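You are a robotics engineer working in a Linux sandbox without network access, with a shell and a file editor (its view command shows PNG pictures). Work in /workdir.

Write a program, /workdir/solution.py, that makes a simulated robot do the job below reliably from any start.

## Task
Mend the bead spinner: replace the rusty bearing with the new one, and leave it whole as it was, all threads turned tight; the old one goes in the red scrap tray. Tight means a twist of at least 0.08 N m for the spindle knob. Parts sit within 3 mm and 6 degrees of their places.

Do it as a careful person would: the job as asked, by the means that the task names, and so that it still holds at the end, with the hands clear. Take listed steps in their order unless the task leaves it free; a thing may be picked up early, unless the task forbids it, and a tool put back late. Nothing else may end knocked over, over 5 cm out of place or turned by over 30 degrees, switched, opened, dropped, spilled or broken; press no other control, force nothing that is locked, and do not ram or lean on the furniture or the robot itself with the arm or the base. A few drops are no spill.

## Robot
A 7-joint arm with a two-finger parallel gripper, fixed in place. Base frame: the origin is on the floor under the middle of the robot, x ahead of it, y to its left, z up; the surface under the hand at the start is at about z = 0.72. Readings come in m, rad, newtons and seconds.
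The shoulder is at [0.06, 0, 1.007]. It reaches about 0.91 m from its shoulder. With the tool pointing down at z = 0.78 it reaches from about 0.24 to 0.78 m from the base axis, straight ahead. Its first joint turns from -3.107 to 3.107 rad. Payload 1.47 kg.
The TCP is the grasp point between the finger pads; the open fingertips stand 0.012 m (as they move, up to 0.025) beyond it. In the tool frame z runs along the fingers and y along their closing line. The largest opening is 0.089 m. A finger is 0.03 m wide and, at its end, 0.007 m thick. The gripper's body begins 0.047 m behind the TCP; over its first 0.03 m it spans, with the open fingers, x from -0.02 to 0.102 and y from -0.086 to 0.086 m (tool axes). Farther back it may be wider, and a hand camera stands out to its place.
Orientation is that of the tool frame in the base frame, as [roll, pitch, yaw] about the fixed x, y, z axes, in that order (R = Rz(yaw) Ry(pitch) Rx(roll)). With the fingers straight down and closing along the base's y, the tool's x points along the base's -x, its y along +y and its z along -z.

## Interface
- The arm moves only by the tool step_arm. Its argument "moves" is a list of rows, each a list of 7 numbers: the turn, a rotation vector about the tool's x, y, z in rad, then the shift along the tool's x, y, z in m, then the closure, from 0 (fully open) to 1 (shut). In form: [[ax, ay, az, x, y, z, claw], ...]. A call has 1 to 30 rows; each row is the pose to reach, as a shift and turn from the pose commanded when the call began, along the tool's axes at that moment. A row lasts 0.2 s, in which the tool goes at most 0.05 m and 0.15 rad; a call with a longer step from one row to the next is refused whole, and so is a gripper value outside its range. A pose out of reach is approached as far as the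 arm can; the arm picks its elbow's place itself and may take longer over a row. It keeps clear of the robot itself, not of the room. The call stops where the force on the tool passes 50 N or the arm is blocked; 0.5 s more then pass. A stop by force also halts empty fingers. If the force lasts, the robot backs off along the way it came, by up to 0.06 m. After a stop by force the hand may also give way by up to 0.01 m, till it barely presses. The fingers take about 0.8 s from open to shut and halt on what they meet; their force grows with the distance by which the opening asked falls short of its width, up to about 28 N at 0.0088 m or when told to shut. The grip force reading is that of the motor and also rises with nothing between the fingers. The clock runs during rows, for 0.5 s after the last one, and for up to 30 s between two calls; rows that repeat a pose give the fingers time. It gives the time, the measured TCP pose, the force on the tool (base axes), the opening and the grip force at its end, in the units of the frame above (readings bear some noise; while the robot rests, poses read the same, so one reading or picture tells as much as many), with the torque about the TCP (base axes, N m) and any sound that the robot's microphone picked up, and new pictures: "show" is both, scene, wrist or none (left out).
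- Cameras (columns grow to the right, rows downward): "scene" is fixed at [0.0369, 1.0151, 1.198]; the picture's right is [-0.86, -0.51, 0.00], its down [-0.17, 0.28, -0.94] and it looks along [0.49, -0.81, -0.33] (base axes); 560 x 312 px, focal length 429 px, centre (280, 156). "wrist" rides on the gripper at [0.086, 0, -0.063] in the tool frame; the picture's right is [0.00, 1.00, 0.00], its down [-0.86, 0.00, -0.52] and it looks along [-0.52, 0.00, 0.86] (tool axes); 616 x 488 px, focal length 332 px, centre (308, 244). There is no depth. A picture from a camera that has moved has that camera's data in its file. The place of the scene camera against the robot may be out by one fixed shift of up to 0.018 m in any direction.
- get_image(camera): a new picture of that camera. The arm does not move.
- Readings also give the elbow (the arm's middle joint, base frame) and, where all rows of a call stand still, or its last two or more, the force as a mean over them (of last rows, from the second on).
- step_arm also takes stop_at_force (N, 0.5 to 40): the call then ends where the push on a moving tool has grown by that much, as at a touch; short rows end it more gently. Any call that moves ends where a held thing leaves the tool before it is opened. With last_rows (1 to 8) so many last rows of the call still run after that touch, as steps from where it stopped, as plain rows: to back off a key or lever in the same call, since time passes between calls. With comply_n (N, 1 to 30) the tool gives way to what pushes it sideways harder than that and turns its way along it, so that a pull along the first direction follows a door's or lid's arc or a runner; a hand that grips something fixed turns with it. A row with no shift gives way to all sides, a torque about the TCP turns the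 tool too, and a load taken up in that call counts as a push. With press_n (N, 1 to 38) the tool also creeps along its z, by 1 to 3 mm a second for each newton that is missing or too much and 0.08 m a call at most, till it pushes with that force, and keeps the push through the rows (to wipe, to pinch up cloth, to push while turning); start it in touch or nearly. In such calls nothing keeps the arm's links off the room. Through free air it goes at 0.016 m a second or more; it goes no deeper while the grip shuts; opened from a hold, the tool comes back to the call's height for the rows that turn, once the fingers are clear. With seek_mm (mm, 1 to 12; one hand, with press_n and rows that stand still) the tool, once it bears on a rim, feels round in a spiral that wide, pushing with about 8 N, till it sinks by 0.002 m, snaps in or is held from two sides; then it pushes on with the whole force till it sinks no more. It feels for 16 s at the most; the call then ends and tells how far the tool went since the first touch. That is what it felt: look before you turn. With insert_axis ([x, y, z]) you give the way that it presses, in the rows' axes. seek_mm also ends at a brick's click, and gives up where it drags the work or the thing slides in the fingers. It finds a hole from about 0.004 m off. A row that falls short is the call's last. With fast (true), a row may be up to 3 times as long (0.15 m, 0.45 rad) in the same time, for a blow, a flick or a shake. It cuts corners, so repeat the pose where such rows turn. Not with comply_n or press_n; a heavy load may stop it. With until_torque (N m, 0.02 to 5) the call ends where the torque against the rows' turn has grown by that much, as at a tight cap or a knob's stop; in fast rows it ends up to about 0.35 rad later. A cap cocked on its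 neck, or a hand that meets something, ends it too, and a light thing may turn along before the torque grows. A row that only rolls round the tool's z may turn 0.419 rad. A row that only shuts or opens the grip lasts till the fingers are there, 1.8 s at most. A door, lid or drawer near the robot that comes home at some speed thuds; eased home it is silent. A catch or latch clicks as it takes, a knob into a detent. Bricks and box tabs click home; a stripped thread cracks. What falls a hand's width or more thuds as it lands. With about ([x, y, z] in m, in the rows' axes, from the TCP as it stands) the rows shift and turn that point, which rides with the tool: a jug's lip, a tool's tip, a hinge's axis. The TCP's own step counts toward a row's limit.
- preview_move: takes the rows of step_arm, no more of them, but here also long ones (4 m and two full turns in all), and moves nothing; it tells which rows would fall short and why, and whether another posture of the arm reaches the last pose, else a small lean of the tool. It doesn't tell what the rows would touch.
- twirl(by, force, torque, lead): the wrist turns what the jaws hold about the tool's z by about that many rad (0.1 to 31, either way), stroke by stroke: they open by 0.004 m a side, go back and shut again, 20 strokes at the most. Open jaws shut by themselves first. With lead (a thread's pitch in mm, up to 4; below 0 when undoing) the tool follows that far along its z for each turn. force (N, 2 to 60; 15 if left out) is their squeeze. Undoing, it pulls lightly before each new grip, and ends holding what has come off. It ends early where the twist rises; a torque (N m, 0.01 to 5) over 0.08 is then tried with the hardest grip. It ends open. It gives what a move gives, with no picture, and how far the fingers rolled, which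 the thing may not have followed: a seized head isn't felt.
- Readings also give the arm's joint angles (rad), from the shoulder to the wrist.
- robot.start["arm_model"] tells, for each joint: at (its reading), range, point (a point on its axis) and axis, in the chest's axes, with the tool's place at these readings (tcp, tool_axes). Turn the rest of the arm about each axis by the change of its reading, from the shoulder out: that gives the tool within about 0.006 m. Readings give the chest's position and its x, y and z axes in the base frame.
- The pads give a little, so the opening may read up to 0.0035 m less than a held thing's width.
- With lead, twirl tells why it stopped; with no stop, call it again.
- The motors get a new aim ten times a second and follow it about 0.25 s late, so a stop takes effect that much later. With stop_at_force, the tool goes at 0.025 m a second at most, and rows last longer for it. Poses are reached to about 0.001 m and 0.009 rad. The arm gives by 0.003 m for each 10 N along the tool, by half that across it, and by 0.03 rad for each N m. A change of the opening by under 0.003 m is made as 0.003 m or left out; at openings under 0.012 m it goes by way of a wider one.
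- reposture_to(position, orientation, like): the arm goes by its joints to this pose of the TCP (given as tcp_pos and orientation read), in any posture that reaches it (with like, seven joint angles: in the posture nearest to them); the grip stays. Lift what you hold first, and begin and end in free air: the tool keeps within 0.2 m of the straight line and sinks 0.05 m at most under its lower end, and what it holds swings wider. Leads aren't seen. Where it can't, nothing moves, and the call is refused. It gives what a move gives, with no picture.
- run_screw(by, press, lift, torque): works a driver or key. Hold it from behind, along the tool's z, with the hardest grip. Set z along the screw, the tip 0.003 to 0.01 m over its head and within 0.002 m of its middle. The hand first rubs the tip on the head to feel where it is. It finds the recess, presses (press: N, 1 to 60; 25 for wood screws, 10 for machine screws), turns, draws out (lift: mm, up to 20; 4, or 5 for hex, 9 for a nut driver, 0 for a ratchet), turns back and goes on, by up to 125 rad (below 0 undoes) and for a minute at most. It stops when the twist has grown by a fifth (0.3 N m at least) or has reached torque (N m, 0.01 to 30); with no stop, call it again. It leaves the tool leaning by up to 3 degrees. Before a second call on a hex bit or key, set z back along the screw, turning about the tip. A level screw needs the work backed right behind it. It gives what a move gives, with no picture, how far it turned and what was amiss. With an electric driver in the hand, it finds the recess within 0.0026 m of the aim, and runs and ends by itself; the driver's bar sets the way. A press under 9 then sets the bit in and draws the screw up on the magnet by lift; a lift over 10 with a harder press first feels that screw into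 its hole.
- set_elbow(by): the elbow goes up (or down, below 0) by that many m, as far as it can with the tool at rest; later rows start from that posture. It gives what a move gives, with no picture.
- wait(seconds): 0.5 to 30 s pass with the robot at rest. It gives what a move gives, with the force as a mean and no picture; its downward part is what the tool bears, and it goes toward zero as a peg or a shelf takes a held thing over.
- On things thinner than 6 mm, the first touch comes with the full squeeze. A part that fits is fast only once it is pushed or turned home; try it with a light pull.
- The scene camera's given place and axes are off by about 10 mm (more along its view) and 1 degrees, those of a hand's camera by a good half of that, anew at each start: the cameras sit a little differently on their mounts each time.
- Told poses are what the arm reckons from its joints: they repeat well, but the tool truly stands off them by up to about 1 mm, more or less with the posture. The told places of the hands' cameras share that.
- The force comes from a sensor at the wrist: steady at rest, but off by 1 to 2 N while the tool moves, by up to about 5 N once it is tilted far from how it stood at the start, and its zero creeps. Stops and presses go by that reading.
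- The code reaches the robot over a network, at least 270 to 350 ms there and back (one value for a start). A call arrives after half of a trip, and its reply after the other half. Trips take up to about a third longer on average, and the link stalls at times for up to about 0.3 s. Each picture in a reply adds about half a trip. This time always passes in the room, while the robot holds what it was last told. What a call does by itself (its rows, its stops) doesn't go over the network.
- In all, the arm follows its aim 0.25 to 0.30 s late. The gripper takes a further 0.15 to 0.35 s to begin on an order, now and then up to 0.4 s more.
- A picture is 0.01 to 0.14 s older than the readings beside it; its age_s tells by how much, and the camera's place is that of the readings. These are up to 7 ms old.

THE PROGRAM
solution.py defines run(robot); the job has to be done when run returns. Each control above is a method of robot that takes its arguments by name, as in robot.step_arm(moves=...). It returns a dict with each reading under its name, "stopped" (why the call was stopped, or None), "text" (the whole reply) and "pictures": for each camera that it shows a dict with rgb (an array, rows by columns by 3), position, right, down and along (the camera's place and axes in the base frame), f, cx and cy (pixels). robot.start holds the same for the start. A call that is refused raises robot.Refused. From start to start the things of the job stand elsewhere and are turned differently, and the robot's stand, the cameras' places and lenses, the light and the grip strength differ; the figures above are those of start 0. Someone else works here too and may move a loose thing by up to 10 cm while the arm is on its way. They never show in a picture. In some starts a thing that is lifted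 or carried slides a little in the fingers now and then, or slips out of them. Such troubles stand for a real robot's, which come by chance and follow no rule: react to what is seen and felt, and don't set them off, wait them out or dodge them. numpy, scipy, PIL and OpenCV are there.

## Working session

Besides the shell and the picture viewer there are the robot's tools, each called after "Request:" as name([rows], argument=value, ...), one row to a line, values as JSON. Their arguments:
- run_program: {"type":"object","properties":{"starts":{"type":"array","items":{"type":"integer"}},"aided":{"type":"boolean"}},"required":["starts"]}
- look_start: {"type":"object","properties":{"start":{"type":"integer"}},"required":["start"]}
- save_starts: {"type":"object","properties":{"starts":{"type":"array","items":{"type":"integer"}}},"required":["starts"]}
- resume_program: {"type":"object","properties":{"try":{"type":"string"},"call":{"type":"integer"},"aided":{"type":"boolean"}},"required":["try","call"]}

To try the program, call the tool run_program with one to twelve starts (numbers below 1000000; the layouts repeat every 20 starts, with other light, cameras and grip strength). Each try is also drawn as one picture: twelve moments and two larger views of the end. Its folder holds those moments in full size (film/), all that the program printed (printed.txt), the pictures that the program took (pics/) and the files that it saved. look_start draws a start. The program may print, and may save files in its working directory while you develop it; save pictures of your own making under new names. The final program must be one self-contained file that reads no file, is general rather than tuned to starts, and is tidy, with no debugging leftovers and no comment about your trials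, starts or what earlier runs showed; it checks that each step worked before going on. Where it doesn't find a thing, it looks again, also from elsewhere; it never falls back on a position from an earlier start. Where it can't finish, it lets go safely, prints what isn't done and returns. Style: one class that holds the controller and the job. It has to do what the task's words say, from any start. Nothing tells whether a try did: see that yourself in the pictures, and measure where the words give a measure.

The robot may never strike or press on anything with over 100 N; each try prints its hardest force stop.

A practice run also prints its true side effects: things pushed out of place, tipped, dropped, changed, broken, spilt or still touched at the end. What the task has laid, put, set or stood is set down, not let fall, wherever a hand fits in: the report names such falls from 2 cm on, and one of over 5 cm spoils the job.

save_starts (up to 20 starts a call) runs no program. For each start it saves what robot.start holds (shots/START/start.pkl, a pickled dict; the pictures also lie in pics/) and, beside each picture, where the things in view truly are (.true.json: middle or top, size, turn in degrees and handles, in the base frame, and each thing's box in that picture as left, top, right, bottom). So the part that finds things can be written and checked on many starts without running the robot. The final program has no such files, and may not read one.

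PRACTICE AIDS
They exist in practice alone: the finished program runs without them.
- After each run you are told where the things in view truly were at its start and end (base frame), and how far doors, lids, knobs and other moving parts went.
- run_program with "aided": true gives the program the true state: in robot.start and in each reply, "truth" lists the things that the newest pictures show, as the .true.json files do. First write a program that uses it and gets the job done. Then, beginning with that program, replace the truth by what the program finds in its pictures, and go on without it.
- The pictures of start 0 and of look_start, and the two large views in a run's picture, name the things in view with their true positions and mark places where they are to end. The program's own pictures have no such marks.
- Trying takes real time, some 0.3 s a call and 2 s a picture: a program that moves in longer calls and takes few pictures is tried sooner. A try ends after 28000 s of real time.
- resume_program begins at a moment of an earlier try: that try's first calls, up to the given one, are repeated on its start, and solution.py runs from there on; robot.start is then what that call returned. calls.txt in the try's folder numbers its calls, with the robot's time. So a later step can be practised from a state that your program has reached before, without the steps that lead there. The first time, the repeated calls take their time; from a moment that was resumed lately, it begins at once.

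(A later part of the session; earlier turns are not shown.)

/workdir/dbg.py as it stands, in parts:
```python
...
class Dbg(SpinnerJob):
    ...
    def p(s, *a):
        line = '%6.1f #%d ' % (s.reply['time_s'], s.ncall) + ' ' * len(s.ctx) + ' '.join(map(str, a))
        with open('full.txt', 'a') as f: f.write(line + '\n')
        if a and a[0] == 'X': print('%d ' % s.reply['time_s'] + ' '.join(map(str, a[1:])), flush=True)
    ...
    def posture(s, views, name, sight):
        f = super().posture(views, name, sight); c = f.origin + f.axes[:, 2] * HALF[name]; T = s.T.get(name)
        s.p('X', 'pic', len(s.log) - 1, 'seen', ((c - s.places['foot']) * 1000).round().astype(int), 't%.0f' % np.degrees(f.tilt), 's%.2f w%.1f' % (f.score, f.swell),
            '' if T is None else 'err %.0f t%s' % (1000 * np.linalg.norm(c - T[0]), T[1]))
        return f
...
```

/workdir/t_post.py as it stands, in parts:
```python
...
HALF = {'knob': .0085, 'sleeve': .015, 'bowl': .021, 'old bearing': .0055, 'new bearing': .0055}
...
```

```bash
cd /workdir && sed -n 520,1001p main.py
```

```text
                                    (-2.9, 0.0, 0.23), (-2.2, 0.15, 0.32), (-1.57, 0.3, 0.26)):
            rot = self.attitude(yaw, lean)
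            self.move(self.vantage(np.mean(self.pegs, axis=0), rot, distance), rot, rest=2)
            view = self.look()
            for k, peg in enumerate(self.pegs):
                sightings += [(view, k, self.project(view, place))
                              for place in self.spot(view, "peg", peg, 0.025)[:1]]
            error = misfit(least_squares(misfit, start, x_scale=0.01, loss="soft_l1").x)
        if len(sightings) < 11 or np.sqrt(np.mean(error ** 2)) > 1.2:
            return False
        felt += self.touch_mat(np.mean(self.pegs, axis=0) - PEG_HEIGHT * UP)
        misfit(least_squares(misfit, start, x_scale=0.01).x)
        self.level = np.mean(self.pegs, axis=0)[2] - PEG_HEIGHT
        return True

    def touch_mat(self, spot):
        """The mat's height as the shut fingertips feel it, in a list that is empty if they don't."""
        self.claw, rot = 1.0 - 0.016 / OPENING, self.attitude(WORK_YAW)
        self.travel(spot + (FINGERTIP + 0.008) * UP, rot)
        touched = self.feel(spot + (FINGERTIP - 0.006) * UP, rot, force=3.0, step=0.001)
        level = self.pos[2] - FINGERTIP
        self.move(self.pos + 0.05 * UP, step=0.02)
        return [level] if touched and abs(level - spot[2]) < 0.004 else []

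    def survey(self):
        for _ in range(3):
            if self.calibrate(self.find_board()):
                break
        else:
            raise RuntimeError("the camera could not be calibrated")
        self.mat = self.mat_in(self.overview(self.mat.middle)) or self.mat
        self.search("foot", "tray", "new bearing")

    def tray_in(self, view):
        tray = THINGS["tray"]
        patch = self.patch(view, tray.colour, 0.33, self.level + tray.height / 2)
        if not patch or patch.sides[0] < 0.05:
            return None
        box = self.revolve(tray.outline)
        box[:, :2] += np.sign(box[:, :2]) * (tray.half - tray.outline[0][0])
        find = self.fit([view], "tray", [box],
                        lambda v: (np.r_[v[:2], self.level], Rotation.from_euler("z", v[2]).as_matrix()),
                        [*patch.middle[:2], patch.heading], 10)
        if find.score < 0.5:
            return None
        self.tray_axes = find.axes
        return find.origin

    def detect(self, view, name, centre, span):
        """Where the view shows that thing within span of the centre, or None."""
        if name == "tray":
            return self.tray_in(view)
        return next(iter(self.spot(view, name, centre, span)), None)

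    def search(self, *names):
        """Look for upright things over the whole board, from several sides if need be."""
        missing = list(names)
        for across, along in ((0.0, 0.0), (0.0, 0.15), (0.0, -0.15), (0.08, 0.0)):
            view = self.overview(self.mat.middle + across * self.mat.across + along * self.mat.along)
            for name in list(missing):
                place = self.detect(view, name, self.mat.middle, 0.33)
                if place is not None:
                    self.places[name] = place
                    missing.remove(name)
            if not missing:
                return
        raise RuntimeError("could not find the " + " or the ".join(missing))

    def close_in(self, name, pose_for):
        """Go to pose_for(its place) and look, until the thing is where it was expected."""
        for _ in range(6):
            expected = self.places[name]
            self.travel(*pose_for(expected))
            view = self.look()
            place = self.detect(view, name, expected, 0.01)
            if place is None:
                place = self.detect(view, name, expected, 0.12)
            if place is not None:
                self.places[name] = place
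                if np.linalg.norm(place - expected) < 0.006:
                    return view
            elif name in ("foot", "tray"):
                self.search(name)
            else:
                raise InterruptedError("the %s does not stand where it was" % name)
        raise RuntimeError("could not get a steady sight of the " + name)

    def peer(self, target, yaw, lean):
        """A picture of a place from fairly close, with the hand above the spindle's height."""
        rot = self.attitude(min(yaw, self.bearing_of(target) - 0.3), lean)
        pos = self.vantage(target, rot, 0.28)
        self.move(np.r_[pos[:2], max(pos[2], self.level + SPINDLE_HEIGHT + 0.05)], rot, rest=2)
        return self.look()

    def resting_places(self, name):
        """A grid over the board, the spinner and the table round them, as far as the hand can work."""
        grid = self.mat.middle + self.square(0.5, THINGS[name].radius / 6)
        grid = grid[((grid - self.mat.middle) @ self.mat.across < self.mat.sides[0] / 2 + 0.03)
                    & (np.abs(np.linalg.norm(grid[:, :2], axis=1) - 0.5) < 0.25)]
        grid[:, 2] = np.where(self.on_spindle(grid), self.seat(name)[2], self.support(grid))
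        return grid

    def trace(self, name):
        """Scan the board for a part in any posture, then look at the likeliest spots from four sides."""
        self.search("foot")
        grid, hints, tried = self.resting_places(name), [], []
        for along in (0.24, 0.08, -0.08, -0.24):
            view = self.peer(self.mat.middle + along * self.mat.along, -0.6, -0.45)
            hints += self.hints(view, name, grid)
        for _, hint in sorted(hints, key=lambda hint: -hint[0]):
            if len(tried) < 4 and all(np.linalg.norm(hint - other) > THINGS[name].radius for other in tried):
                tried.append(hint)
                find = self.posture([self.peer(hint, *side) for side in SIDES], name, hint)
                if find:
                    return find
        return None

    def seat(self, name):
        """Where a part is when it is on the spindle."""
        risen = min(self.undone, THREAD_ANGLE) / (2 * math.pi) * THREAD_PITCH if name == "knob" else 0.0
        return self.places["foot"] + (THINGS[name].seat + risen) * UP

    def on_spindle(self, place):
        return np.linalg.norm((place - self.places["foot"])[..., :2], axis=-1) < 0.007

    # ------------------------------------------------------------- handling

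    def clamp(self, name, place, pos, rot, anyhow=False):
        """Come down round a part with open jaws and shut them; True if it is held."""
        self.move(np.r_[pos[:2], self.pos[2]], rot)
        self.descend(pos[2], rot, beyond=0.0)
        if self.pos[2] < pos[2] + (0.006 if anyhow else 0.003):
            self.jaws(0.0)
            if self.holding(name) or (anyhow and self.width > 0.009):
                self.held, self.gripped = name, self.width
                self.hold = self.rot.T @ (place - self.pos) * [1, 0, 1]
                return True
        self.release(name)
        return False

    def release(self, name, rise=0.04):
        self.held = None
        self.jaws(THINGS[name].width + 0.01)
        self.move(self.pos + rise * UP, step=0.015)

    def grip_on_spindle(self, name):
        """Locate the spindle from above and clamp its top part; True if that is held."""
        def pose_for(foot):
            rot = self.best_attitude(name, foot + THINGS[name].seat * UP, "foot")[0]
            return self.grasp(name, foot + (SPINDLE_HEIGHT + 0.02) * UP, rot), rot

        for _ in range(2):
            self.claw = 1.0 - (THINGS[name].width + 0.018) / OPENING
            self.close_in("foot", pose_for)
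            rot = pose_for(self.places["foot"])[1]
            if self.clamp(name, self.seat(name), self.grasp(name, self.seat(name), rot), rot):
                return True
        return False

    def twirl(self, by, **options):
        self.note(self.robot.twirl(by=by, lead=math.copysign(1000 * THREAD_PITCH, by), **options))
        self.undone = max(self.undone - math.copysign(self.reply["fingers rolled"], by), 0.0)

    def comes_free(self, tare):
        """Try the held knob with a light pull, and go back down if it is fast."""
        for _ in range(4):
            self.move(self.pos + 0.0015 * UP, step=0.001, rest=3)
            if self.reply["ft_force"][2] < tare - 2.5:
                self.move(self.pos - 0.0012 * UP, step=0.001)
                return False
        return True

    def unscrew(self):
        """Turn the knob until it is off its thread; True if it is then in the hand."""
        for _ in range(8):
            if not self.grip_on_spindle("knob"):
                return False
            if self.undone > THREAD_ANGLE and self.comes_free(self.reply["ft_force"][2]):
                return True
            self.twirl(-min(max(THREAD_ANGLE + 4.0 - self.undone, 3.0), 31.0), force=20)
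            if self.holding("knob"):
                self.undone = max(self.undone, THREAD_ANGLE + 1.0)
                return True
            self.release("knob", 0.03)
            self.unwind()
        raise RuntimeError("the knob does not come off")

    def draw_off(self, name):
        """Take the top part off the spindle."""
        if not (self.unscrew() if name == "knob" else self.grip_on_spindle(name)):
            raise InterruptedError("the %s is not on the spindle" % name)
        rise = self.level + SPINDLE_HEIGHT + 0.018 - (self.pos + self.rot @ self.hold)[2]
        if self.feel(self.pos + rise * UP, force=7.0, step=0.005):
            self.move(self.pos - 0.002 * UP)
            self.release(name)
        else:
            self.stack.remove(name)
        if name == "knob":
            self.unwind()

    def pick_up(self, name):
        """Take a part that stands on the board."""
        part, steep = THINGS[name], self.attitude(WORK_YAW, -0.4)

        def pose_for(place, above=0.055):
            rot, gap = self.best_attitude(name, place)
            if gap < 0.001:
                raise InterruptedError("the %s is hemmed in" % name)
            return self.grasp(name, place, rot) + above * UP, rot

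        for _ in range(2):
            self.claw, views = 1.0 - (part.width + 0.018) / OPENING, []
            if part.lean:
                views.append(self.close_in(name, lambda place: (self.vantage(place, steep, 0.22), steep)))
            views.append(self.close_in(name, pose_for))
            place = self.rest_place(name, views) if part.lean else self.places[name]
            if self.clamp(name, place, *pose_for(place, 0.0)):
                del self.places[name]
                self.move(self.pos + 0.012 * UP, step=0.003)
                return
        raise InterruptedError("the %s could not be gripped" % name)

    def rest_place(self, name, views):
        """Settle from two views whether a bearing lies on the mat or on a peg, and where."""
        find = self.fit(views, name, self.solids_of(name), lambda place: (place, np.eye(3)), self.places[name], 8)
        raised = find.origin[2] - self.level > PEG_HEIGHT / 2
        place = self.detect(views[-1], name, np.r_[find.origin[:2], self.level + PEG_HEIGHT * raised], 0.012)
        if find.score < 0.5 or place is None:
            raise InterruptedError("the %s does not lie flat" % name)
        if raised and name == "new bearing":
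            self.pegs[2:] = [place]
        return place

    def lower(self, name, place, rot):
        """Stand the held part at a place and let go; False if something is in the way."""
        pos = place - rot @ self.hold
        pos[2] = max(pos[2], self.lowest(rot))
        self.travel(pos + 0.035 * UP, rot)
        self.descend(pos[2], rot, beyond=0.008)
        if self.pos[2] > pos[2] + SLIDE:
            self.move(self.pos + 0.03 * UP, step=0.015)
            return False
        self.places[name] = np.r_[(self.pos + self.rot @ self.hold)[:2], place[2]]
        self.release(name)
        return True

    def park(self, name, rot=None):
        """Stand the held part on a free spot of the mat, on the side away from the tray."""
        part, mat, points = THINGS[name], self.mat, self.obstacles(name)
        rot = self.attitude(WORK_YAW, part.lean) if rot is None else rot
        away = mat.along * np.sign(mat.along @ (mat.middle - self.places["tray"]))
        aim = mat.middle + part.parking @ np.array([mat.across, away])
        others = [(place, THINGS[other].radius + 0.02) for other, place in self.places.items()]
        others += [(peg, THINGS["peg"].radius) for peg in self.pegs]

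        def merit(spot):
            room = min(np.linalg.norm((spot - place)[:2]) - size for place, size in others)
            room = min(room, self.inside_mat(spot)) - part.radius
            gap = self.clearance(spot - rot @ self.hold, rot, part.width + 0.018, points)
            return (min(room, 0.025) + min(gap, 0.012) + 5 * min(room, gap, 0.0)
                    - 0.1 * np.linalg.norm(spot - aim) - max(0.0, 0.36 - np.linalg.norm(spot[:2])))

        spots = aim + self.square(0.45, 0.015)
        spots = sorted(spots[self.inside_mat(spots) > part.radius], key=merit, reverse=True)
        for _ in range(3):
            if self.lower(name, spots[0], rot):
                return True
            spots = [spot for spot in spots if np.linalg.norm(spot - spots[0]) > part.radius + 0.04]
        raise RuntimeError("there is no room for the " + name)

    def discard(self, name):
        """Stand the held part in the middle of the tray; True if it is then in there."""
        def attitude(tray):
            return self.best_attitude(name, tray + TRAY_FLOOR * UP, "tray")[0]

        def pose_for(tray):
            rot = attitude(tray) @ Rotation.from_euler("y", LEAN - 0.15).as_matrix()
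            return self.vantage(tray, rot, 0.28) - 0.05 * rot[:, 0], rot

        self.close_in("tray", pose_for)
        if not self.lower(name, self.places["tray"] + TRAY_FLOOR * UP, attitude(self.places["tray"])):
            return False
        view = self.close_in("tray", pose_for)
        floor = self.places["tray"] + TRAY_FLOOR * UP
        self.places[name] = next(iter(self.spot(view, name, floor, 0.03)), self.places[name])
        return np.linalg.norm(self.places[name] - floor) < 0.04

    def over_tip(self, name):
        """Bring the held part over the spindle; the TCP's height there and with the part seated."""
        rest = self.seat(name)[2] - self.level

        def pose_for(foot):
            rot = self.best_attitude(name, foot + rest * UP, "foot")[0]
            return foot + (SPINDLE_HEIGHT + 0.018) * UP - rot @ self.hold, rot

        self.close_in("foot", pose_for)
        hover, rot = pose_for(self.places["foot"])
        self.move(hover, rot, rest=3)
        return hover[2], hover[2] - (SPINDLE_HEIGHT + 0.018 - rest), rot

    def slide_on(self, name):
        """Slide the held part down the spindle; True once it bears on its seat."""
        for _ in range(3):
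            hover, seated, rot = self.over_tip(name)
            for _ in range(4):
                if not self.descend(seated, rot):
                    break
                if self.pos[2] < seated + SLIDE:
                    self.stack.append(name)
                    self.release(name, self.level + SPINDLE_HEIGHT + 0.045 - self.pos[2])
                    return True
                self.press(3, seek_mm=4)
            self.move(np.r_[self.pos[:2], hover], step=0.006)
        self.park(name)
        return False

    def start_thread(self):
        """Set the held knob on the spindle and turn it; True once the thread holds it."""
        for _ in range(3):
            hover, seated, rot = self.over_tip("knob")
            tare = self.reply["ft_force"][2]
            if self.descend(seated, rot):
                self.press(8, comply_n=1)
                self.roll(START_TURN, step=0.2, press_n=4)
                if not self.comes_free(tare):
                    self.stack.append("knob")
                    self.undone = THREAD_ANGLE - START_TURN
                    return True
            self.move(np.r_[self.pos[:2], hover], step=0.006)
            self.unwind()
        return False

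    def screw_on(self, name):
        """Start the knob on its thread and turn it home; True once it is tight."""
        if not self.start_thread():
            self.park(name)
            raise InterruptedError("the knob does not take the thread")
        home = False
        for _ in range(8):
            self.release(name, 0.03)
            self.unwind()
            if (home and self.undone > THREAD_ANGLE / 3) or not self.grip_on_spindle(name):
                return False
            if home and self.tighten():
                self.release(name)
                return True
            self.twirl(31.0, force=15, torque=1.5 * TIGHT)
            home = bool(self.stopped)
        raise RuntimeError("the knob does not turn tight")

    def tighten(self):
        """Turn the held knob in small steps; True once its twist is well over the measure."""
        slack = self.reply["torque"][2]
        for _ in range(20):
            self.roll(0.04)
            if self.reply["torque"][2] - slack > 2 * TIGHT:
                return True
        return self.reply["torque"][2] - slack > 1.4 * TIGHT

    # ------------------------------------------------------------- mishaps

    def write_off(self, name):
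        """Forget where a part is, unless it slipped while it was well down the spindle."""
        underside = self.pos + self.rot @ self.hold
        threaded = self.held and self.on_spindle(underside) and underside[2] < self.level + SPINDLE_HEIGHT - SLIDE
        self.places.pop(name, None)
        self.stack = [other for other in self.stack if other != name] + [name] * bool(threaded)
        self.release(name, max(self.level + SPINDLE_HEIGHT + 0.05 - self.pos[2], 0.01))

    def recover(self, name):
        """Find a lost part; one that is seen nowhere is felt for on the spindle."""
        find = self.trace(name)
        self.unseen = 0 if find else self.unseen + 1
        if self.unseen > 2:
            raise RuntimeError("the %s is nowhere to be found" % name)
        if find is None or self.on_spindle(find.origin):
            self.stack.append(name)
            return
        place = np.r_[find.origin[:2], self.level]
        if find.tilt or abs(find.origin[2] - self.level) > 0.008 or self.best_attitude(name, place)[1] < 0.004:
            self.retrieve(name, find)
        else:
            self.places[name] = place

    def plan_grip(self, name, middle, axis):
        """How to take a part as it lies, and the attitude in which it then is nearest to upright."""
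        part, points, step = THINGS[name], self.obstacles(name), min(self.support(middle) - self.level, 0.0)
        if step < 0:
            board = middle * [1, 1, 0] + self.level * UP + self.square(0.12, 0.005)
            points = np.r_[points, board[self.support(board) >= self.level]]
        points = points[np.linalg.norm(points - middle, axis=1) < 0.22]

        def plan(values):
            yaw, lean, aside, depth, margin = values
            rot = self.attitude(yaw, lean)
            pos = middle - rot @ [aside, 0.0, FINGERTIP - depth]
            sunk = max(self.lowest(rot) + step - pos[2], 0.0)
            askew = min(abs(axis @ rot[:, 1]), 1.0)
            opening = part.width * math.sqrt(1 - askew ** 2) + part.height * askew + 2 * margin
            gap = min(self.clearance(pos, rot, opening, points), margin - 0.001, 0.004)
            tilt = math.atan2(axis @ np.cross(rot[:, 1], -UP), axis[2])
            ending = np.clip(lean - tilt, BACK_LEAN, LEAN)
            cost = (sunk - gap + 0.015 * np.clip(askew - 0.06, 0.0, 0.25)
                    + 0.002 * max(abs(lean - tilt - ending), 0.25) + 0.0004 * abs(lean) + 0.0001 * abs(yaw - WORK_YAW)
                    + 0.03 * abs(aside) + 0.2 * max(abs(aside) - 0.007, 0.0) - 0.05 * depth - 0.2 * min(depth, 0.006))
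            return Record(cost=cost, gap=gap, pos=pos + sunk * UP, rot=rot, opening=opening,
                          ending=self.attitude(WORK_YAW, ending))

        most = self.bearing_of(middle) - 0.2
        bounds = [(most - math.pi, most), (-0.85, 0.5), (-0.011, 0.011), (0.0, 0.011), (0.002, 0.006)]
        return plan(differential_evolution(lambda values: plan(values).cost, bounds, strategy="rand1bin",
                                           maxiter=80, tol=0, polish=False).x)

    def retrieve(self, name, find):
        """Take a part as it lies and set it down in the open, turned as far upright as the hand can lean."""
        part = THINGS[name]
        middle = find.origin + part.grip * find.axes[:, 2]
        plan = self.plan_grip(name, middle, find.axes[:, 2])
        if plan.gap < -0.003:
            raise RuntimeError("the %s lies where the hand cannot get at it" % name)
        self.claw = 1.0 - plan.opening / OPENING
        self.travel(np.r_[plan.pos[:2], self.level + SPINDLE_HEIGHT + 0.05], plan.rot)
        if self.clamp(name, middle, plan.pos, plan.rot, anyhow=True):
            self.hold -= plan.ending.T @ UP * max(part.grip, part.width / 2 * (find.tilt > 1))
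            self.move(self.pos + 0.012 * UP, step=0.003)
            self.park(name, plan.ending)
            del self.places[name]

    # ------------------------------------------------------------------ job

    def transfer(self, name, put):
        """Take a part from wherever it is and put it; after a mishap, find it and begin again."""
        for _ in range(24):
            try:
                if self.held:
                    if put(name):
                        return
                elif name in self.stack:
                    self.draw_off(name)
                elif name in self.places:
                    self.pick_up(name)
                else:
                    self.recover(name)
            except InterruptedError:
                self.write_off(name)
        raise RuntimeError("the %s could not be handled" % name)

    def withdraw(self):
        """Set down whatever is in the hand and lift the hand clear."""
        with contextlib.suppress(RuntimeError, InterruptedError, self.robot.Refused):
            if self.held and self.held not in self.stack:
                self.park(self.held)
        name, self.held = self.held, None
        if name:
            if name not in self.stack:
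                self.descend(self.lowest(self.rot), self.rot)
            self.release(name)
        self.move(np.r_[self.pos[:2], max(self.pos[2], self.level + 0.26)], step=0.02)

    def run(self):
        steps = [("find the spinner, the tray and the new bearing", self.survey, ()),
                 ("take the knob off", self.transfer, ("knob", self.park)),
                 ("take the sleeve off", self.transfer, ("sleeve", self.park)),
                 ("take the bowl off", self.transfer, ("bowl", self.park)),
                 ("put the rusty bearing in the tray", self.transfer, ("old bearing", self.discard)),
                 ("fit the new bearing", self.transfer, ("new bearing", self.slide_on)),
                 ("put the bowl back", self.transfer, ("bowl", self.slide_on)),
                 ("put the sleeve back", self.transfer, ("sleeve", self.slide_on)),
                 ("screw the knob tight", self.transfer, ("knob", self.screw_on))]
        for done, (_, step, arguments) in enumerate(steps):
            try:
                step(*arguments)
            except (RuntimeError, self.robot.Refused) as trouble:
                print("Stopped: %s. Not done: %s." % (trouble, "; ".join(s[0] for s in steps[done:])))
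                break
        else:
            print("The spinner is mended.")
        self.withdraw()


def run(robot):
    SpinnerJob(robot).run()
```

```bash
cd /workdir && cat dbg.py && cat x3.py && cat t_post.py && cat off.py && cat t_plan.py t_pick.py
```

```text
# ---------------------------------------------------------------- practice logging
import pickle, time, traceback
np.set_printoptions(precision=4, suppress=True, linewidth=200)
TRUE = {'knob': 'spindle knob', 'sleeve': 'twirl grip', 'bowl': 'spinner bowl', 'old bearing': 'rusty bearing',
        'new bearing': 'new bearing', 'foot': 'spinner foot', 'tray': 'red scrap tray'}
HALF = {'knob': .0085, 'sleeve': .015, 'bowl': .021, 'old bearing': .0055, 'new bearing': .0055, 'foot': .062, 'tray': .012}
class Dbg(SpinnerJob):
    def __init__(s, robot):
        s.log = []; s.T = {}; s.ncall = 0; s.ctx = []; s.fresh = set(); s.rel = None; s.count = {}; s.fmax = 0
        super().__init__(robot)
    def p(s, *a):
        line = '%6.1f #%d ' % (s.reply['time_s'], s.ncall) + ' ' * len(s.ctx) + ' '.join(map(str, a))
        with open('full.txt', 'a') as f: f.write(line + '\n')
        if a and a[0] == 'X': print('%d ' % s.reply['time_s'] + ' '.join(map(str, a[1:])), flush=True)
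    def truths(s, reply):
        s.fresh = set()
        for o in reply.get('truth') or []:
            for k, n in TRUE.items():
                if o['name'] == n and 'centre' in o:
                    c = np.array(o['centre']); old = s.T.get(k)
                    if old is not None and k != s.held and np.linalg.norm(c - old[0]) > .0025: s.p('!! TRUE', k, 'moved', old[0], '->', c, 'tilt', o.get('tilt'), 'yaw', o.get('yaw'))
                    s.T[k] = (c, o.get('tilt'), o.get('yaw')); s.fresh.add(k)
        if s.held in s.fresh:
            c, tilt, yaw = s.T[s.held]; rel = s.rot.T @ (c - HALF[s.held] * UP - s.pos) - s.hold
            if s.rel is None or np.linalg.norm(rel - s.rel[0]) > .0025 or abs(tilt - s.rel[1]) > 3:
                s.p('HOLD' if s.rel is None else '!! HOLD', s.held, 'true-believed', (rel * 1000).round(1), 'tilt', tilt, 'z', c[2], 'w', s.width); s.rel = (rel, tilt)
        if not s.held: s.rel = None
    def note(s, reply):
        super().note(reply); s.ncall += 1; s.truths(reply)
        snd = [l for l in reply.get('text', '').split('\n') if 'sound' in l or 'heard' in l]
        if snd: s.p('!! SOUND', snd)
        if s.stopped: s.p('stop', s.stopped[:90], 'z', s.pos[2].round(4), 'F', reply['ft_force'])
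        if 'fingers rolled' in reply: s.p('rolled', reply['fingers rolled'], 'z', s.pos[2], 'w', s.width, 'T', reply['torque'])
    def look(s):
        d = s.robot.get_image(camera='wrist'); s.ncall += 1; s.truths(d); pic = d['pictures']['wrist']
        s.log.append(dict(name='/'.join(s.ctx[-2:]), pic=pic, p=s.pos, R=s.rot, w=s.width, T=dict(s.T), held=s.held, hold=s.hold, stack=list(s.stack), tray_axes=s.tray_axes,
                          places=dict(s.places), eye=s.eye, gaze=s.gaze, level=s.level, q=s.reply['joint angles'], t=s.reply['time_s'], pegs=list(s.pegs), mat=s.mat and vars(s.mat)))
        return s.develop(pic)
    def detect(s, view, name, centre, span):
        t = time.process_time(); r = super().detect(view, name, centre, span)
        s.p('pic', len(s.log) - 1, 'detect', name, span, r, '' if r is None or name not in s.T else 'err %s' % ((r - s.T[name][0] + HALF[name] * UP) * 1000).round(1), 'cpu %.1f' % (time.process_time() - t), 'q', np.round(s.reply['joint angles'], 1))
        return r
    def posture(s, views, name, sight):
        f = super().posture(views, name, sight); c = f.origin + f.axes[:, 2] * HALF[name]; T = s.T.get(name)
        s.p('X', 'pic', len(s.log) - 1, 'seen', ((c - s.places['foot']) * 1000).round().astype(int), 't%.0f' % np.degrees(f.tilt), 's%.2f w%.1f' % (f.score, f.swell),
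            '' if T is None else 'err %.0f t%s' % (1000 * np.linalg.norm(c - T[0]), T[1]))
        return f
    def write_off(s, name):
        import sys
        s.p('X', sys.exc_info()[1]); super().write_off(name)
    def comes_free(s, tare):
        r = super().comes_free(tare); s.p('comes_free', r, tare, s.reply['ft_force'], s.pos[2]); return r
    def press(s, rows, **g):
        a = s.pos; super().press(rows, **g); s.p('press', g, ((s.pos - a) * 1000).round(1), s.reply['ft_force'])
def _wrap(n):
    base = getattr(Dbg, n)
    def f(s, *a, **k):
        lab = n + ''.join(' ' + x for x in a if isinstance(x, str)); s.p('>', lab); s.ctx.append(lab); s.count[n] = s.count.get(n, 0) + 1
        try: r = base(s, *a, **k)
        finally: s.ctx.pop()
        if isinstance(r, (bool, np.bool_)) and (n == 'tighten' or not r): s.p('X', lab, r, 'w', s.width, *(['T', s.reply['torque'][2], 'undone %.1f' % s.undone] if n == 'tighten' else []))
        if n == 'touch_mat': s.p('felt', r, 'seen', a[0][2])
        if n == 'calibrate': s.p('eye', s.eye, 'level', s.level, 'pegs', np.ravel(s.pegs))
        return r
    setattr(Dbg, n, f)
for _n in 'find_board calibrate search draw_off pick_up park discard slide_on screw_on start_thread over_tip tighten clamp touch_mat recover retrieve lower press'.split(): _wrap(_n)
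Job = Dbg
def run(robot):
    j = Job(robot)
    try: j.run()
    except Exception: print(traceback.format_exc()[-700:])
    finally:
        j.look(); j.p('X', 'END', *['%s%d' % (k[:6], j.count.get(k, 0)) for k in ('over_tip', 'press', 'pick_up', 'recover', 'retrieve')])
        pickle.dump(j.log, open('log.pkl', 'wb'))

class X(Dbg):
    """Lets parts fall at random moments of their first lift, to exercise the recovery."""
    def __init__(s, robot):
        super().__init__(robot)
        s.rng = np.random.default_rng(int(robot.start['pictures']['wrist']['rgb'].sum()))
        s.todo = PLAN(s.rng); s.left = None
    def clamp(s, name, *a, **k):
        r = super().clamp(name, *a, **k); s.left = None
        key = (name, 'S' if name in s.stack else 'M')
        if r and key in s.todo and 'screw_on knob' not in s.ctx and not k: s.left = (key, s.todo[key])
        return r
    def send(s, rows, **g):
        if s.held and s.left and len(rows) > 1:
            key, left = s.left
            path = [np.linalg.norm(r[3:]) for r in rows]
            if path[-1] > left:
                k = max(1, int(np.searchsorted(path, left)))
                super().send(rows[:k] + [rows[k - 1]], **g)
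                name, s.held = s.held, None
                if key[1] == 'M' and name != 'bowl':
                    tilt = s.rng.uniform(-.5, .5); rot = s.rot @ Rotation.from_euler('y', abs(tilt) if THINGS[name].lean else tilt).as_matrix()
                    s.move(s.pos + s.rot @ s.hold - rot @ s.hold + .01 * UP, rot)
                s.jaws(THINGS[name].width + .005); s.send([np.zeros(6)] * 2); s.held = name; s.left = None; del s.todo[key]
                s.p('X', 'DROP', key); s.jaws(0.)
                return
            s.left = (key, left - path[-1])
        super().send(rows, **g)
def PLAN(rng):
    todo = {('knob', 'SM'[rng.random() < .65]): None}
    other = [('sleeve', 'M'), ('bowl', 'M'), ('bowl', 'S'), ('new bearing', 'M'), ('new bearing', 'M'), ('old bearing', 'S'), ('old bearing', 'S')]
    todo[other[rng.integers(len(other))]] = None
    for k in todo: todo[k] = rng.uniform(.03, .14) if k[1] == 'M' else {'knob': rng.uniform(.015, .12), 'bowl': rng.uniform(.02, .11), 'old bearing': rng.uniform(.06, .2)}[k[0]]
    return todo
Job = X
from drops import *
import sys
from multiprocessing import Pool
HALF = {'knob': .0085, 'sleeve': .015, 'bowl': .021, 'old bearing': .0055, 'new bearing': .0055}
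D=drops()
for r,k in (('019_start22',241),('019_start24',13),('019_start26',14),('019_start20',428),('019_start23',23),('019_start25',39)):
    L=log(r); D.append((r[4:],k,L[k]['name'].split('recover ')[-1],[L[k-1]]+L[k:k+4]))
def one(k):
    r,i,n,es=D[k]; j=job(); views=[at(j,e) for e in es]; c,t,y=es[-1]['T'][n]
    j.places.pop(n,None); j.undone=40
    for m,p in list(j.places.items()):
        if m in HALF and m in es[-1]['T']: j.places[m]=es[-1]['T'][m][0]-HALF[m]*UP
    if n!='new bearing' and 'new bearing' not in j.places: j.pegs=j.pegs[:2]+[j.places['foot']+[-.13,.14,.004]]
    t0=time.time()
    H=j.hints(views[2],n,j.resting_places(n))
    d=[np.linalg.norm((h-c)[:2]) for _,h in H]; vs=' '.join('%.2f'%v for v,_ in H[:4])
    if not H or min(d)>THINGS[n].radius*1.3: return f'{r} {i} {n} t{t} NOHINT {vs} {np.round(d,3)} {((c-j.places["foot"])*1000).round()}'
    k=int(np.argmin(d))
    f=j.posture(views[1:],n,H[k][1])
    if not f: return f'{r} {i} {n} t{t} NOFIT'
    a=f.axes[:,2]; cc=f.origin+a*HALF[n]; t1=time.time()
    s=f'{r} {i} {n[:5]} h{k} [{vs}] t{t}>{np.degrees(f.tilt):.0f} err {np.linalg.norm(cc-c)*1000:.0f} s{f.score:.2f} w{f.swell:.1f} cpu {t1-t0:.0f}'
    if len(sys.argv)>2 and (f.tilt or f.origin[2]>j.level+.008 or j.best_attitude(n,np.r_[f.origin[:2],j.level])[1]<.004):
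        m=f.origin+a*THINGS[n].grip; p=j.plan_grip(n,m,a); h=p.rot.T@(m-p.pos); end=p.ending@p.rot.T@a
        s+=f' | gap {p.gap*1000:.1f} yaw {np.arctan2(p.rot[1,1],p.rot[0,1])-np.pi/2:.1f} lean {-np.arcsin(p.rot[2,0]):.2f} aside {h[0]*1e3:.0f} depth {25-h[2]*1e3:.0f} open {p.opening*1e3:.0f} left {np.degrees(np.arccos(np.clip(end[2],-1,1))):.0f} cpu {time.time()-t1:.0f}'
    return s
if __name__=='__main__':
    ks=[k for k,d in enumerate(D) if d[2] in sys.argv[1].split(',')]
    with Pool(2) as p: R=p.map(one,ks)
    for t in R: print(t[5:])
import pickle,importlib.util,numpy as np,cv2,time,glob
from main import *
np.set_printoptions(precision=4,suppress=True,linewidth=200)
def job(start=None):
    st=start or dict(tcp_pos=[0,0,1],orientation=[3.14,0,3.14],grip_width=.0889)
    return SpinnerJob(Record(start=st))
def at(j,e,state=True):
    j.pos,j.rot,j.width=e['p'],e['R'],e['w']
    if state and 'eye' in e:
        j.eye,j.gaze,j.level,j.held,j.hold,j.stack,j.places,j.pegs=e['eye'],e['gaze'],e['level'],e['held'],e['hold'],list(e['stack']),dict(e['places']),e['pegs']
        j.mat=e['mat'] and Record(**e['mat'])
        if j.mat and not hasattr(j.mat,'across'):
            a=np.array([np.cos(j.mat.heading),np.sin(j.mat.heading),0]); a*=np.sign(a@j.mat.middle); j.mat.across=a; j.mat.along=np.cross(UP,a)
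        if e['held']: j.places.pop(e['held'],None)
        if 'tray_axes' in e: j.tray_axes=e['tray_axes']
    return j.develop(e['pic'])
def log(run): return pickle.load(open(f'{run}/log.pkl' if '/' in run else glob.glob(f'runs/{run}')[-1]+'/log.pkl','rb'))
from drops import *
import sys
HALF = {'knob': .0085, 'sleeve': .015, 'bowl': .021, 'old bearing': .0055, 'new bearing': .0055}
# normal-path attitudes and detections on logged runs
for r in ('016_start0','016_start1','016_start7','016_start9','016_start10','016_start4'):
    out=[]
    for e in log(r):
        j=job(); v=at(j,e); w=e['name'].split('/')[-1].split(' ',1)
        if w[0] in ('draw_off','thread_on','pick_up','discard') and j.mat:
            n=w[1]
            if w[0]=='pick_up': rot,gap=j.best_attitude(n,j.places[n]); tgt=n
            elif w[0]=='discard': rot,gap=j.best_attitude(n,j.places['tray']+.004*UP,'tray'); tgt='tray'
            else: rot,gap=j.best_attitude(n,j.seat(n),'foot'); tgt='foot'
            p=j.detect(v,tgt,j.places[tgt],.01)
            s='%s %s y%.2f(%.2f) g%.0f %s'%(w[0][:4],n[:5],np.arctan2(rot[1,1],rot[0,1])-np.pi/2,np.arctan2(e['R'][1,1],e['R'][0,1])-np.pi/2,gap*1000,'MISS' if p is None else '%.1f'%(1000*np.linalg.norm((p-e['T'][tgt][0])[:2])))
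            if w[0]=='discard' and not e['held']: s+=' in:%s'%[((q-e['T'][n][0])*1000).round() for q in j.spot(v,n,j.places['tray']+.004*UP,.03)]
            if not out or out[-1][:18]!=s[:18] or 'in:' in s or 'MISS' in s: out.append(s)
    print(r,' | '.join(out))
from off import *
import sys
HALF = {'knob': .0085, 'sleeve': .015, 'bowl': .021, 'old bearing': .0055, 'new bearing': .0055}
n=sys.argv[1]
Es=[e for r in sorted(glob.glob('runs/01[678]_*')) for e in log(r) if e['name'].endswith('pick_up '+n) and e['T'][n][1]<3]
print(len(Es))
for expr in sys.argv[2:]:
    errs=[];miss=0
    for e in Es[::2]:
        j=job(); v=at(j,e); globals().update(v.maps); v.maps[THINGS[n].colour]=eval(expr)
        c=np.r_[e['T'][n][0][:2],j.level]; f=j.spot(v,n,c+[.003,-.002,0],.01)
        if f: errs.append(v.rot.T@(f[0]-c)*1000)
        else: miss+=1
    errs=np.array(errs); print(expr,'miss',miss,'mean',errs.mean(0).round(2),'sd',errs.std(0).round(2),'max',np.abs(errs).max(0).round(1))
```

```bash
cd /workdir && python3 - <<'E'
from ed import Ed
import inspect
print(inspect.getsource(Ed))
s=open('dbg.py').read()
a=s.index("    def posture(s, views, name, sight):"); b=s.index("    def write_off")
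s=s[:a]+'''    def posture(s, views, name, near):
        f = super().posture(views, name, near); T = s.T.get(name)
        if not f:
            s.p('X', 'pic', len(s.log) - 1, 'nofit', '' if T is None else 'off %.0f t%s' % (1000 * np.linalg.norm((near - T[0])[:2]), T[1])); return f
        c = f.origin + f.axes[:, 2] * HALF[name]
        s.p('X', 'pic', len(s.log) - 1, 'seen', ((c - s.places['foot']) * 1000).round().astype(int), 't%.0f' % np.degrees(f.tilt), 's%.2f' % f.score,
            '' if T is None else 'err %.0f t%s' % (1000 * np.linalg.norm(c - T[0]), T[1]))
        return f
'''+s[b:]
open('dbg.py','w').write(s)
E
cat drops.py; export OMP_NUM_THREADS=1; time python3 t_post.py "knob,sleeve,bowl,old bearing,new bearing"
```

```text
class Ed:
    def __init__(s,f='main.py'): s.f=f; s.s=open(f).read()
    def rep(s,a,b,n=1):
        assert s.s.count(a)==n,(a,s.s.count(a)); s.s=s.s.replace(a,b)
    def between(s,a,b,new):
        assert s.s.count(a)==1,(a,s.s.count(a)); i=s.s.index(a); j=s.s.index(b,i+1); s.s=s.s[:i]+new+s.s[j:]
    def save(s): open(s.f,'w').write(s.s)

from off import *
def drops():
    out=[]
    for r in sorted(glob.glob('runs/018_*')):
        L=log(r)
        for i,e in enumerate(L):
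            if 'raw' in e and i+3<len(L) and all(L[i+k]['name']==e['name'] and 'raw' not in L[i+k] for k in (1,2,3)):
                name=e['name'].split('drop ')[-1]
                out.append((r[9:],i,name,L[i:i+4]))
    return out
if __name__=='__main__':
    import sys
    ims=[]; j=job()
    for r,i,name,es in drops():
        if name not in sys.argv[1].split(','): continue
        c,t,y=es[-1]['T'][name]
        if t<3 and abs(c[2]-.753)<.003 and len(sys.argv)<3: continue
        row=[]
        for e in es:
            v=at(j,e); x,yy=j.project(v,c[None])[0].astype(int); h=40 if name!='bowl' else 100
            im=cv2.copyMakeBorder(e['pic']['rgb'][:,:,::-1],h,h,h,h,0)[yy:yy+2*h,x:x+2*h]
            im=cv2.resize(im,(200,200),interpolation=cv2.INTER_CUBIC); row.append(im)
        cv2.putText(row[0],f'{r} {i} t{t}',(2,14),0,.5,(0,255,255),1); ims.append(np.hstack(row))
    while len(ims)%2: ims.append(ims[0]*0)
    cv2.imwrite('v/a.png',np.vstack([np.hstack(ims[k:k+2]) for k in range(0,len(ims),2)]))
13 13 knob h0 [0.37 0.37 0.36 0.32] t180>180 err 1 s0.92 w0.0 cpu 1
13 18 sleev h1 [0.34 0.26 0.23] t71>60 err 1 s0.74 w-0.3 cpu 1
13 23 bowl h0 [0.67 0.44 0.37 0.32] t26>25 err 1 s0.70 w-0.1 cpu 1
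13 31 new b h0 [0.86 0.52 0.52 0.51] t0>0 err 1 s1.00 w1.2 cpu 1
13 38 new b h0 [0.83 0.51 0.51 0.50] t33>32 err 1 s1.00 w0.1 cpu 1
14 15 sleev h0 [0.34 0.34 0.23] t64>60 err 1 s0.86 w-0.3 cpu 1
14 20 bowl h0 [0.97 0.89 0.43 0.24] t180>12 err 5 s0.69 w0.0 cpu 1
14 25 old bearing t90 NOHINT 0.46 0.38 0.33 0.33 [0.23  0.249 0.226 0.229 0.243] [164. 110. -10.]
14 31 new b h0 [0.98 0.53 0.52 0.52] t10>0 err 1 s0.93 w-0.2 cpu 1
15 12 knob h0 [0.95 0.23 0.22 0.18] t0>0 err 2 s0.81 w0.0 cpu 1
15 17 knob h0 [0.54 0.27 0.25 0.18] t180>180 err 1 s0.88 w0.2 cpu 1
15 22 sleev h0 [0.48 0.47] t90>90 err 1 s0.99 w-0.1 cpu 1
15 27 bowl h0 [0.84 0.58 0.44 0.27] t12>12 err 1 s0.82 w1.1 cpu 1
15 32 old b h0 [0.45 0.45 0.45 0.42] t0>15 err 1 s0.84 w0.4 cpu 0
15 42 new b h0 [0.81 0.50 0.49 0.48] t0>0 err 1 s1.00 w0.3 cpu 1
15 48 new b h0 [0.93 0.51 0.50 0.50] t0>0 err 0 s1.00 w0.4 cpu 1
15 54 new b h0 [0.92 0.50 0.50 0.47] t0>0 err 0 s1.00 w0.5 cpu 1
16 12 knob h0 [0.79 0.26 0.25 0.24] t0>127 err 4 s0.47 w-1.3 cpu 1
16 17 sleev h0 [0.40 0.36] t90>90 err 1 s0.95 w-0.1 cpu 1
16 22 bowl h0 [0.96 0.80 0.40 0.27] t180>12 err 6 s0.65 w0.1 cpu 1
16 27 old bearing t90 NOHINT 0.44 0.38 0.37 0.36 [0.199 0.197 0.161 0.218 0.289] [156.  85. -11.]
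16 33 new b h0 [0.95 0.49 0.47 0.42] t180>0 err 1 s1.00 w0.9 cpu 1
17 12 knob h0 [0.73 0.23 0.22 0.21] t143>0 err 4 s0.57 w-0.3 cpu 1
17 17 sleev h0 [0.46 0.45] t90>90 err 1 s0.78 w0.1 cpu 1
17 22 bowl h0 [0.79 0.34 0.30 0.28] t28>25 err 2 s0.72 w1.4 cpu 1
17 27 old b h0 [0.76 0.49 0.47 0.47] t180>15 err 4 s0.86 w0.0 cpu 1
17 33 new b h0 [0.88 0.48 0.46 0.45] t0>0 err 1 s1.00 w0.4 cpu 1
17 40 new b h0 [0.90 0.49 0.48 0.47] t0>0 err 1 s1.00 w0.5 cpu 1
17 46 new b h0 [0.81 0.50 0.48 0.48] t0>0 err 1 s1.00 w0.3 cpu 1
19 12 knob h0 [0.86 0.26 0.25 0.24] t90>90 err 1 s0.66 w0.1 cpu 1
19 17 sleev h1 [0.41 0.32 0.18] t33>30 err 1 s0.67 w-0.0 cpu 1
19 22 bowl h0 [0.52 0.51 0.38 0.18] t25>25 err 2 s0.59 w1.2 cpu 1
19 27 old b h0 [0.72 0.54 0.47 0.44] t180>0 err 1 s1.00 w-0.2 cpu 1
19 33 new bearing t90 NOHINT 0.57 0.54 0.54 0.38 [0.213 0.223 0.216 0.21  0.18 ] [-141.  152.   14.]
2 12 knob h2 [0.31 0.30 0.30 0.23] t180>180 err 2 s0.90 w0.5 cpu 1
2 17 sleev h1 [0.46 0.43] t90>90 err 1 s0.88 w0.2 cpu 1
2 22 bowl h0 [0.89 0.64 0.41 0.27] t23>25 err 2 s0.88 w2.1 cpu 1
2 30 new b h0 [0.97 0.53 0.40 0.25] t180>0 err 1 s1.00 w0.7 cpu 0
4 12 knob h0 [0.92 0.29 0.28 0.25] t0>0 err 5 s0.77 w0.0 cpu 1
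4 17 knob h0 [0.91 0.30 0.28 0.24] t0>0 err 5 s0.80 w0.2 cpu 1
4 22 knob h0 [0.95 0.21 0.19 0.19] t127>127 err 1 s0.92 w-0.6 cpu 1
4 27 sleev h0 [0.56] t0>0 err 1 s0.65 w-1.1 cpu 1
4 32 bowl h0 [0.97 0.89 0.29 0.27] t180>12 err 5 s0.63 w0.1 cpu 1
4 37 old b h0 [0.69 0.50 0.50 0.48] t0>0 err 1 s1.00 w-0.2 cpu 1
4 47 new b h0 [0.84 0.52 0.49 0.48] t0>0 err 1 s1.00 w0.5 cpu 1
4 53 new b h0 [0.80 0.52 0.47 0.46] t0>0 err 1 s1.00 w0.5 cpu 1
4 59 new b h0 [0.91 0.52 0.50 0.47] t30>32 err 1 s1.00 w0.1 cpu 1
5 12 knob h0 [0.94 0.31 0.21 0.21] t0>0 err 3 s0.75 w0.1 cpu 1
5 19 sleev h0 [0.49 0.48] t90>90 err 0 s1.00 w-0.0 cpu 1
5 24 bowl h0 [0.98 0.91 0.33 0.24] t171>12 err 3 s0.95 w0.6 cpu 1
5 29 old b h0 [0.81 0.58 0.52 0.52] t0>0 err 1 s1.00 w-0.2 cpu 1
5 35 old b h0 [0.70 0.49 0.49 0.48] t0>0 err 1 s1.00 w-0.2 cpu 1
5 41 old b h3 [0.52 0.51 0.50 0.49] t0>15 err 2 s0.91 w-0.2 cpu 1
5 47 new b h0 [0.90 0.49 0.47 0.43] t34>32 err 1 s1.00 w0.0 cpu 1
8 12 knob h0 [0.95 0.21 0.20 0.19] t0>0 err 3 s0.66 w-0.5 cpu 1
8 17 knob h0 [0.95 0.21 0.20 0.20] t0>0 err 3 s0.78 w0.0 cpu 1
8 22 knob h0 [0.76 0.27 0.22 0.20] t180>180 err 1 s0.80 w0.3 cpu 1
8 27 sleev h0 [0.51] t0>0 err 1 s0.62 w-1.0 cpu 1
8 32 bowl h0 [0.84 0.80 0.38 0.29] t171>12 err 3 s0.76 w0.4 cpu 1
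8 37 old b h0 [0.69 0.44 0.42 0.39] t180>0 err 1 s1.00 w-0.3 cpu 1
8 44 new b h0 [0.87 0.53 0.52 0.51] t180>0 err 1 s1.00 w0.2 cpu 1
22 241 old b h0 [0.72 0.27 0.27 0.26] t0>0 err 0 s0.91 w-0.2 cpu 1
24 13 knob h0 [0.49 0.23 0.20 0.18] t0>180 err 3 s0.53 w-0.7 cpu 1
26 14 knob t0 NOFIT
20 428 knob h0 [0.74 0.25 0.19 0.18] t153>0 err 4 s0.73 w-0.8 cpu 1
23 23 bowl t0 NOFIT
25 39 bowl h0 [0.97 0.95 0.37 0.33] t9>12 err 2 s0.90 w0.8 cpu 1
real	0m30.519s
user	0m52.593s
sys	0m2.637s
```

```bash
cd /workdir && export OMP_NUM_THREADS=1; time python3 t_plan.py; ls runs
```

```text
016_start0 draw knob y-1.57(-1.57) g57 0.3 | draw sleev y-1.57(-1.57) g57 0.1 | draw bowl y-1.57(-1.57) g58 0.3 | draw old b y-0.81(-1.01) g12 0.6 | disc old b y-0.75(-0.76) g26 2.8 | disc old b y-0.76(-0.76) g28 2.5 in:[array([ 0.,  1., -5.])] | pick new b y-0.63(-1.57) g39 1.2 | thre new b y-0.81(-1.01) g13 0.6 | pick bowl y-1.57(-1.57) g31 0.9 | thre bowl y-1.57(-1.57) g58 0.3 | pick sleev y-1.57(-1.57) g27 0.4 | thre sleev y-1.57(-1.57) g57 0.6 | pick knob y-1.57(-1.57) g27 0.5 | thre knob y-1.57(-1.57) g57 0.6 | pick knob y-1.57(-1.57) g26 1.0 | thre knob y-1.57(-1.57) g64 0.4
016_start1 draw knob y-1.57(-1.57) g56 0.5 | draw sleev y-1.57(-1.57) g56 0.5 | draw bowl y-1.57(-1.57) g56 0.5 | draw old b y-1.36(-1.16) g18 0.2 | disc old b y-0.81(-0.81) g47 1.7 | disc old b y-0.82(-0.82) g49 1.8 in:[array([-0., -0., -5.])] | pick new b y-0.68(-1.57) g40 1.1 | thre new b y-1.36(-1.16) g19 0.2 | pick bowl y-1.57(-1.57) g31 0.8 | thre bowl y-1.57(-1.57) g56 0.9 | pick sleev y-1.57(-1.57) g25 0.4 | thre sleev y-1.57(-1.57) g56 0.3 | pick knob y-1.57(-1.57) g26 0.9 | thre knob y-1.57(-1.57) g56 1.0
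016_start7 draw knob y-1.57(-1.57) g56 1.0 | draw sleev y-1.57(-1.58) g57 0.3 | draw bowl y-1.57(-1.57) g57 0.3 | draw old b y-0.73(-0.93) g14 0.5 | disc old b y-0.50(-0.50) g16 1.6 | disc old b y-0.50(-0.50) g19 0.9 in:[array([ 1.,  1., -4.])] | pick new b y-0.57(-1.56) g38 0.6 | pick new b y-0.58(-0.57) g38 4.6 | thre new b y-0.73(-0.93) g13 1.1 | pick bowl y-1.57(-1.57) g31 1.4 | thre bowl y-1.57(-1.57) g58 0.4 | pick sleev y-1.57(-1.57) g27 0.5 | thre sleev y-1.57(-1.57) g57 1.1 | pick knob y-1.57(-1.57) g26 0.2 | thre knob y-1.57(-1.57) g57 0.8 | pick knob y-1.57(-1.57) g-18 MISS | pick knob y-0.57(-1.77) g-11 MISS | pick knob y-1.57(-1.57) g28 0.5 | thre knob y-1.57(-1.57) g63 1.3 | pick knob y-1.57(-1.57) g-18 MISS | pick knob y-0.37(-1.77) g-11 MISS | pick knob y-1.57(-1.58) g39 0.7 | thre knob y-1.57(-1.56) g63 1.6
016_start9 draw knob y-1.57(-1.57) g57 1.9 | draw sleev y-1.57(-1.57) g57 1.6 | draw bowl y-1.57(-1.57) g57 1.6 | draw old b y-1.26(-1.07) g12 2.4 | disc old b y-0.61(-0.61) g18 2.2 | disc old b y-0.60(-0.61) g22 1.9 in:[array([-0.,  2., -4.])] | pick new b y-0.70(-1.57) g39 0.5 | pick new b y-0.71(-0.71) g42 2.8 | thre new b y-0.86(-1.06) g12 2.4 | pick bowl y-1.57(-1.57) g31 1.9 | thre bowl y-1.57(-1.57) g58 2.2 | pick sleev y-1.57(-1.56) g26 1.2 | thre sleev y-1.57(-1.57) g57 1.5 | pick knob y-1.57(-1.57) g27 MISS | thre knob y-1.57(-1.57) g57 1.3 | pick knob y-1.57(-1.57) g26 1.1 | thre knob y-1.57(-1.58) g65 1.4
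016_start10 draw knob y-1.57(-1.57) g55 0.7 | draw sleev y-1.57(-1.57) g56 1.0 | draw bowl y-1.57(-1.57) g56 0.7 | draw old b y-1.36(-1.16) g18 0.8 | disc old b y-0.82(-0.81) g47 2.1 | disc old b y-0.81(-0.81) g47 1.7 in:[array([-1.,  1., -5.])] | pick new b y-0.68(-1.57) g39 0.4 | thre new b y-1.36(-1.15) g19 0.9 | pick bowl y-1.57(-1.57) g31 2.1 | thre bowl y-1.57(-1.57) g56 1.0 | pick sleev y-1.57(-1.57) g26 0.5 | thre sleev y-1.57(-1.57) g56 0.6 | pick knob y-1.57(-1.57) g26 0.4 | thre knob y-1.57(-1.57) g56 0.6
016_start4 draw knob y-1.57(-1.57) g56 1.0 | draw sleev y-1.57(-1.57) g57 1.0 | draw bowl y-1.57(-1.58) g56 1.2 | draw old b y-1.30(-1.10) g17 2.0 | disc old b y-0.81(-0.81) g46 0.9 | disc old b y-0.81(-0.81) g47 1.2 in:[array([-1., -1., -5.])] | pick new b y-0.69(-1.57) g38 1.1 | thre new b y-1.30(-1.10) g14 1.9 | pick bowl y-1.57(-1.57) g30 0.5 | thre bowl y-1.57(-1.57) g57 1.5 | pick sleev y-1.57(-1.57) g27 0.4 | thre sleev y-1.57(-1.57) g57 1.4 | pick knob y-1.57(-1.57) g27 0.6 | thre knob y-1.57(-1.57) g57 1.6
002_start0
003_start0
004_start0
005_start0
006_start0
007_start0
008_start0
009_start0
010_start0
011_start0
012_start2
013_start1
013_start12
013_start18
013_start6
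014_start1
014_start12
014_start3
014_start6
015_start1
016_start0
016_start1
016_start10
016_start11
016_start12
016_start2
016_start3
016_start4
016_start5
016_start7
016_start8
016_start9
017_start0
017_start1
017_start11
017_start12
017_start2
017_start3
017_start4
017_start5
017_start6
017_start7
017_start8
017_start9
018_start13
018_start14
018_start15
018_start16
018_start17
018_start19
018_start2
018_start4
018_start5
018_start8
019_start20
019_start21
019_start22
019_start23
019_start24
019_start25
019_start26
019_start27
real	0m9.903s
user	0m9.281s
sys	0m0.513s
```

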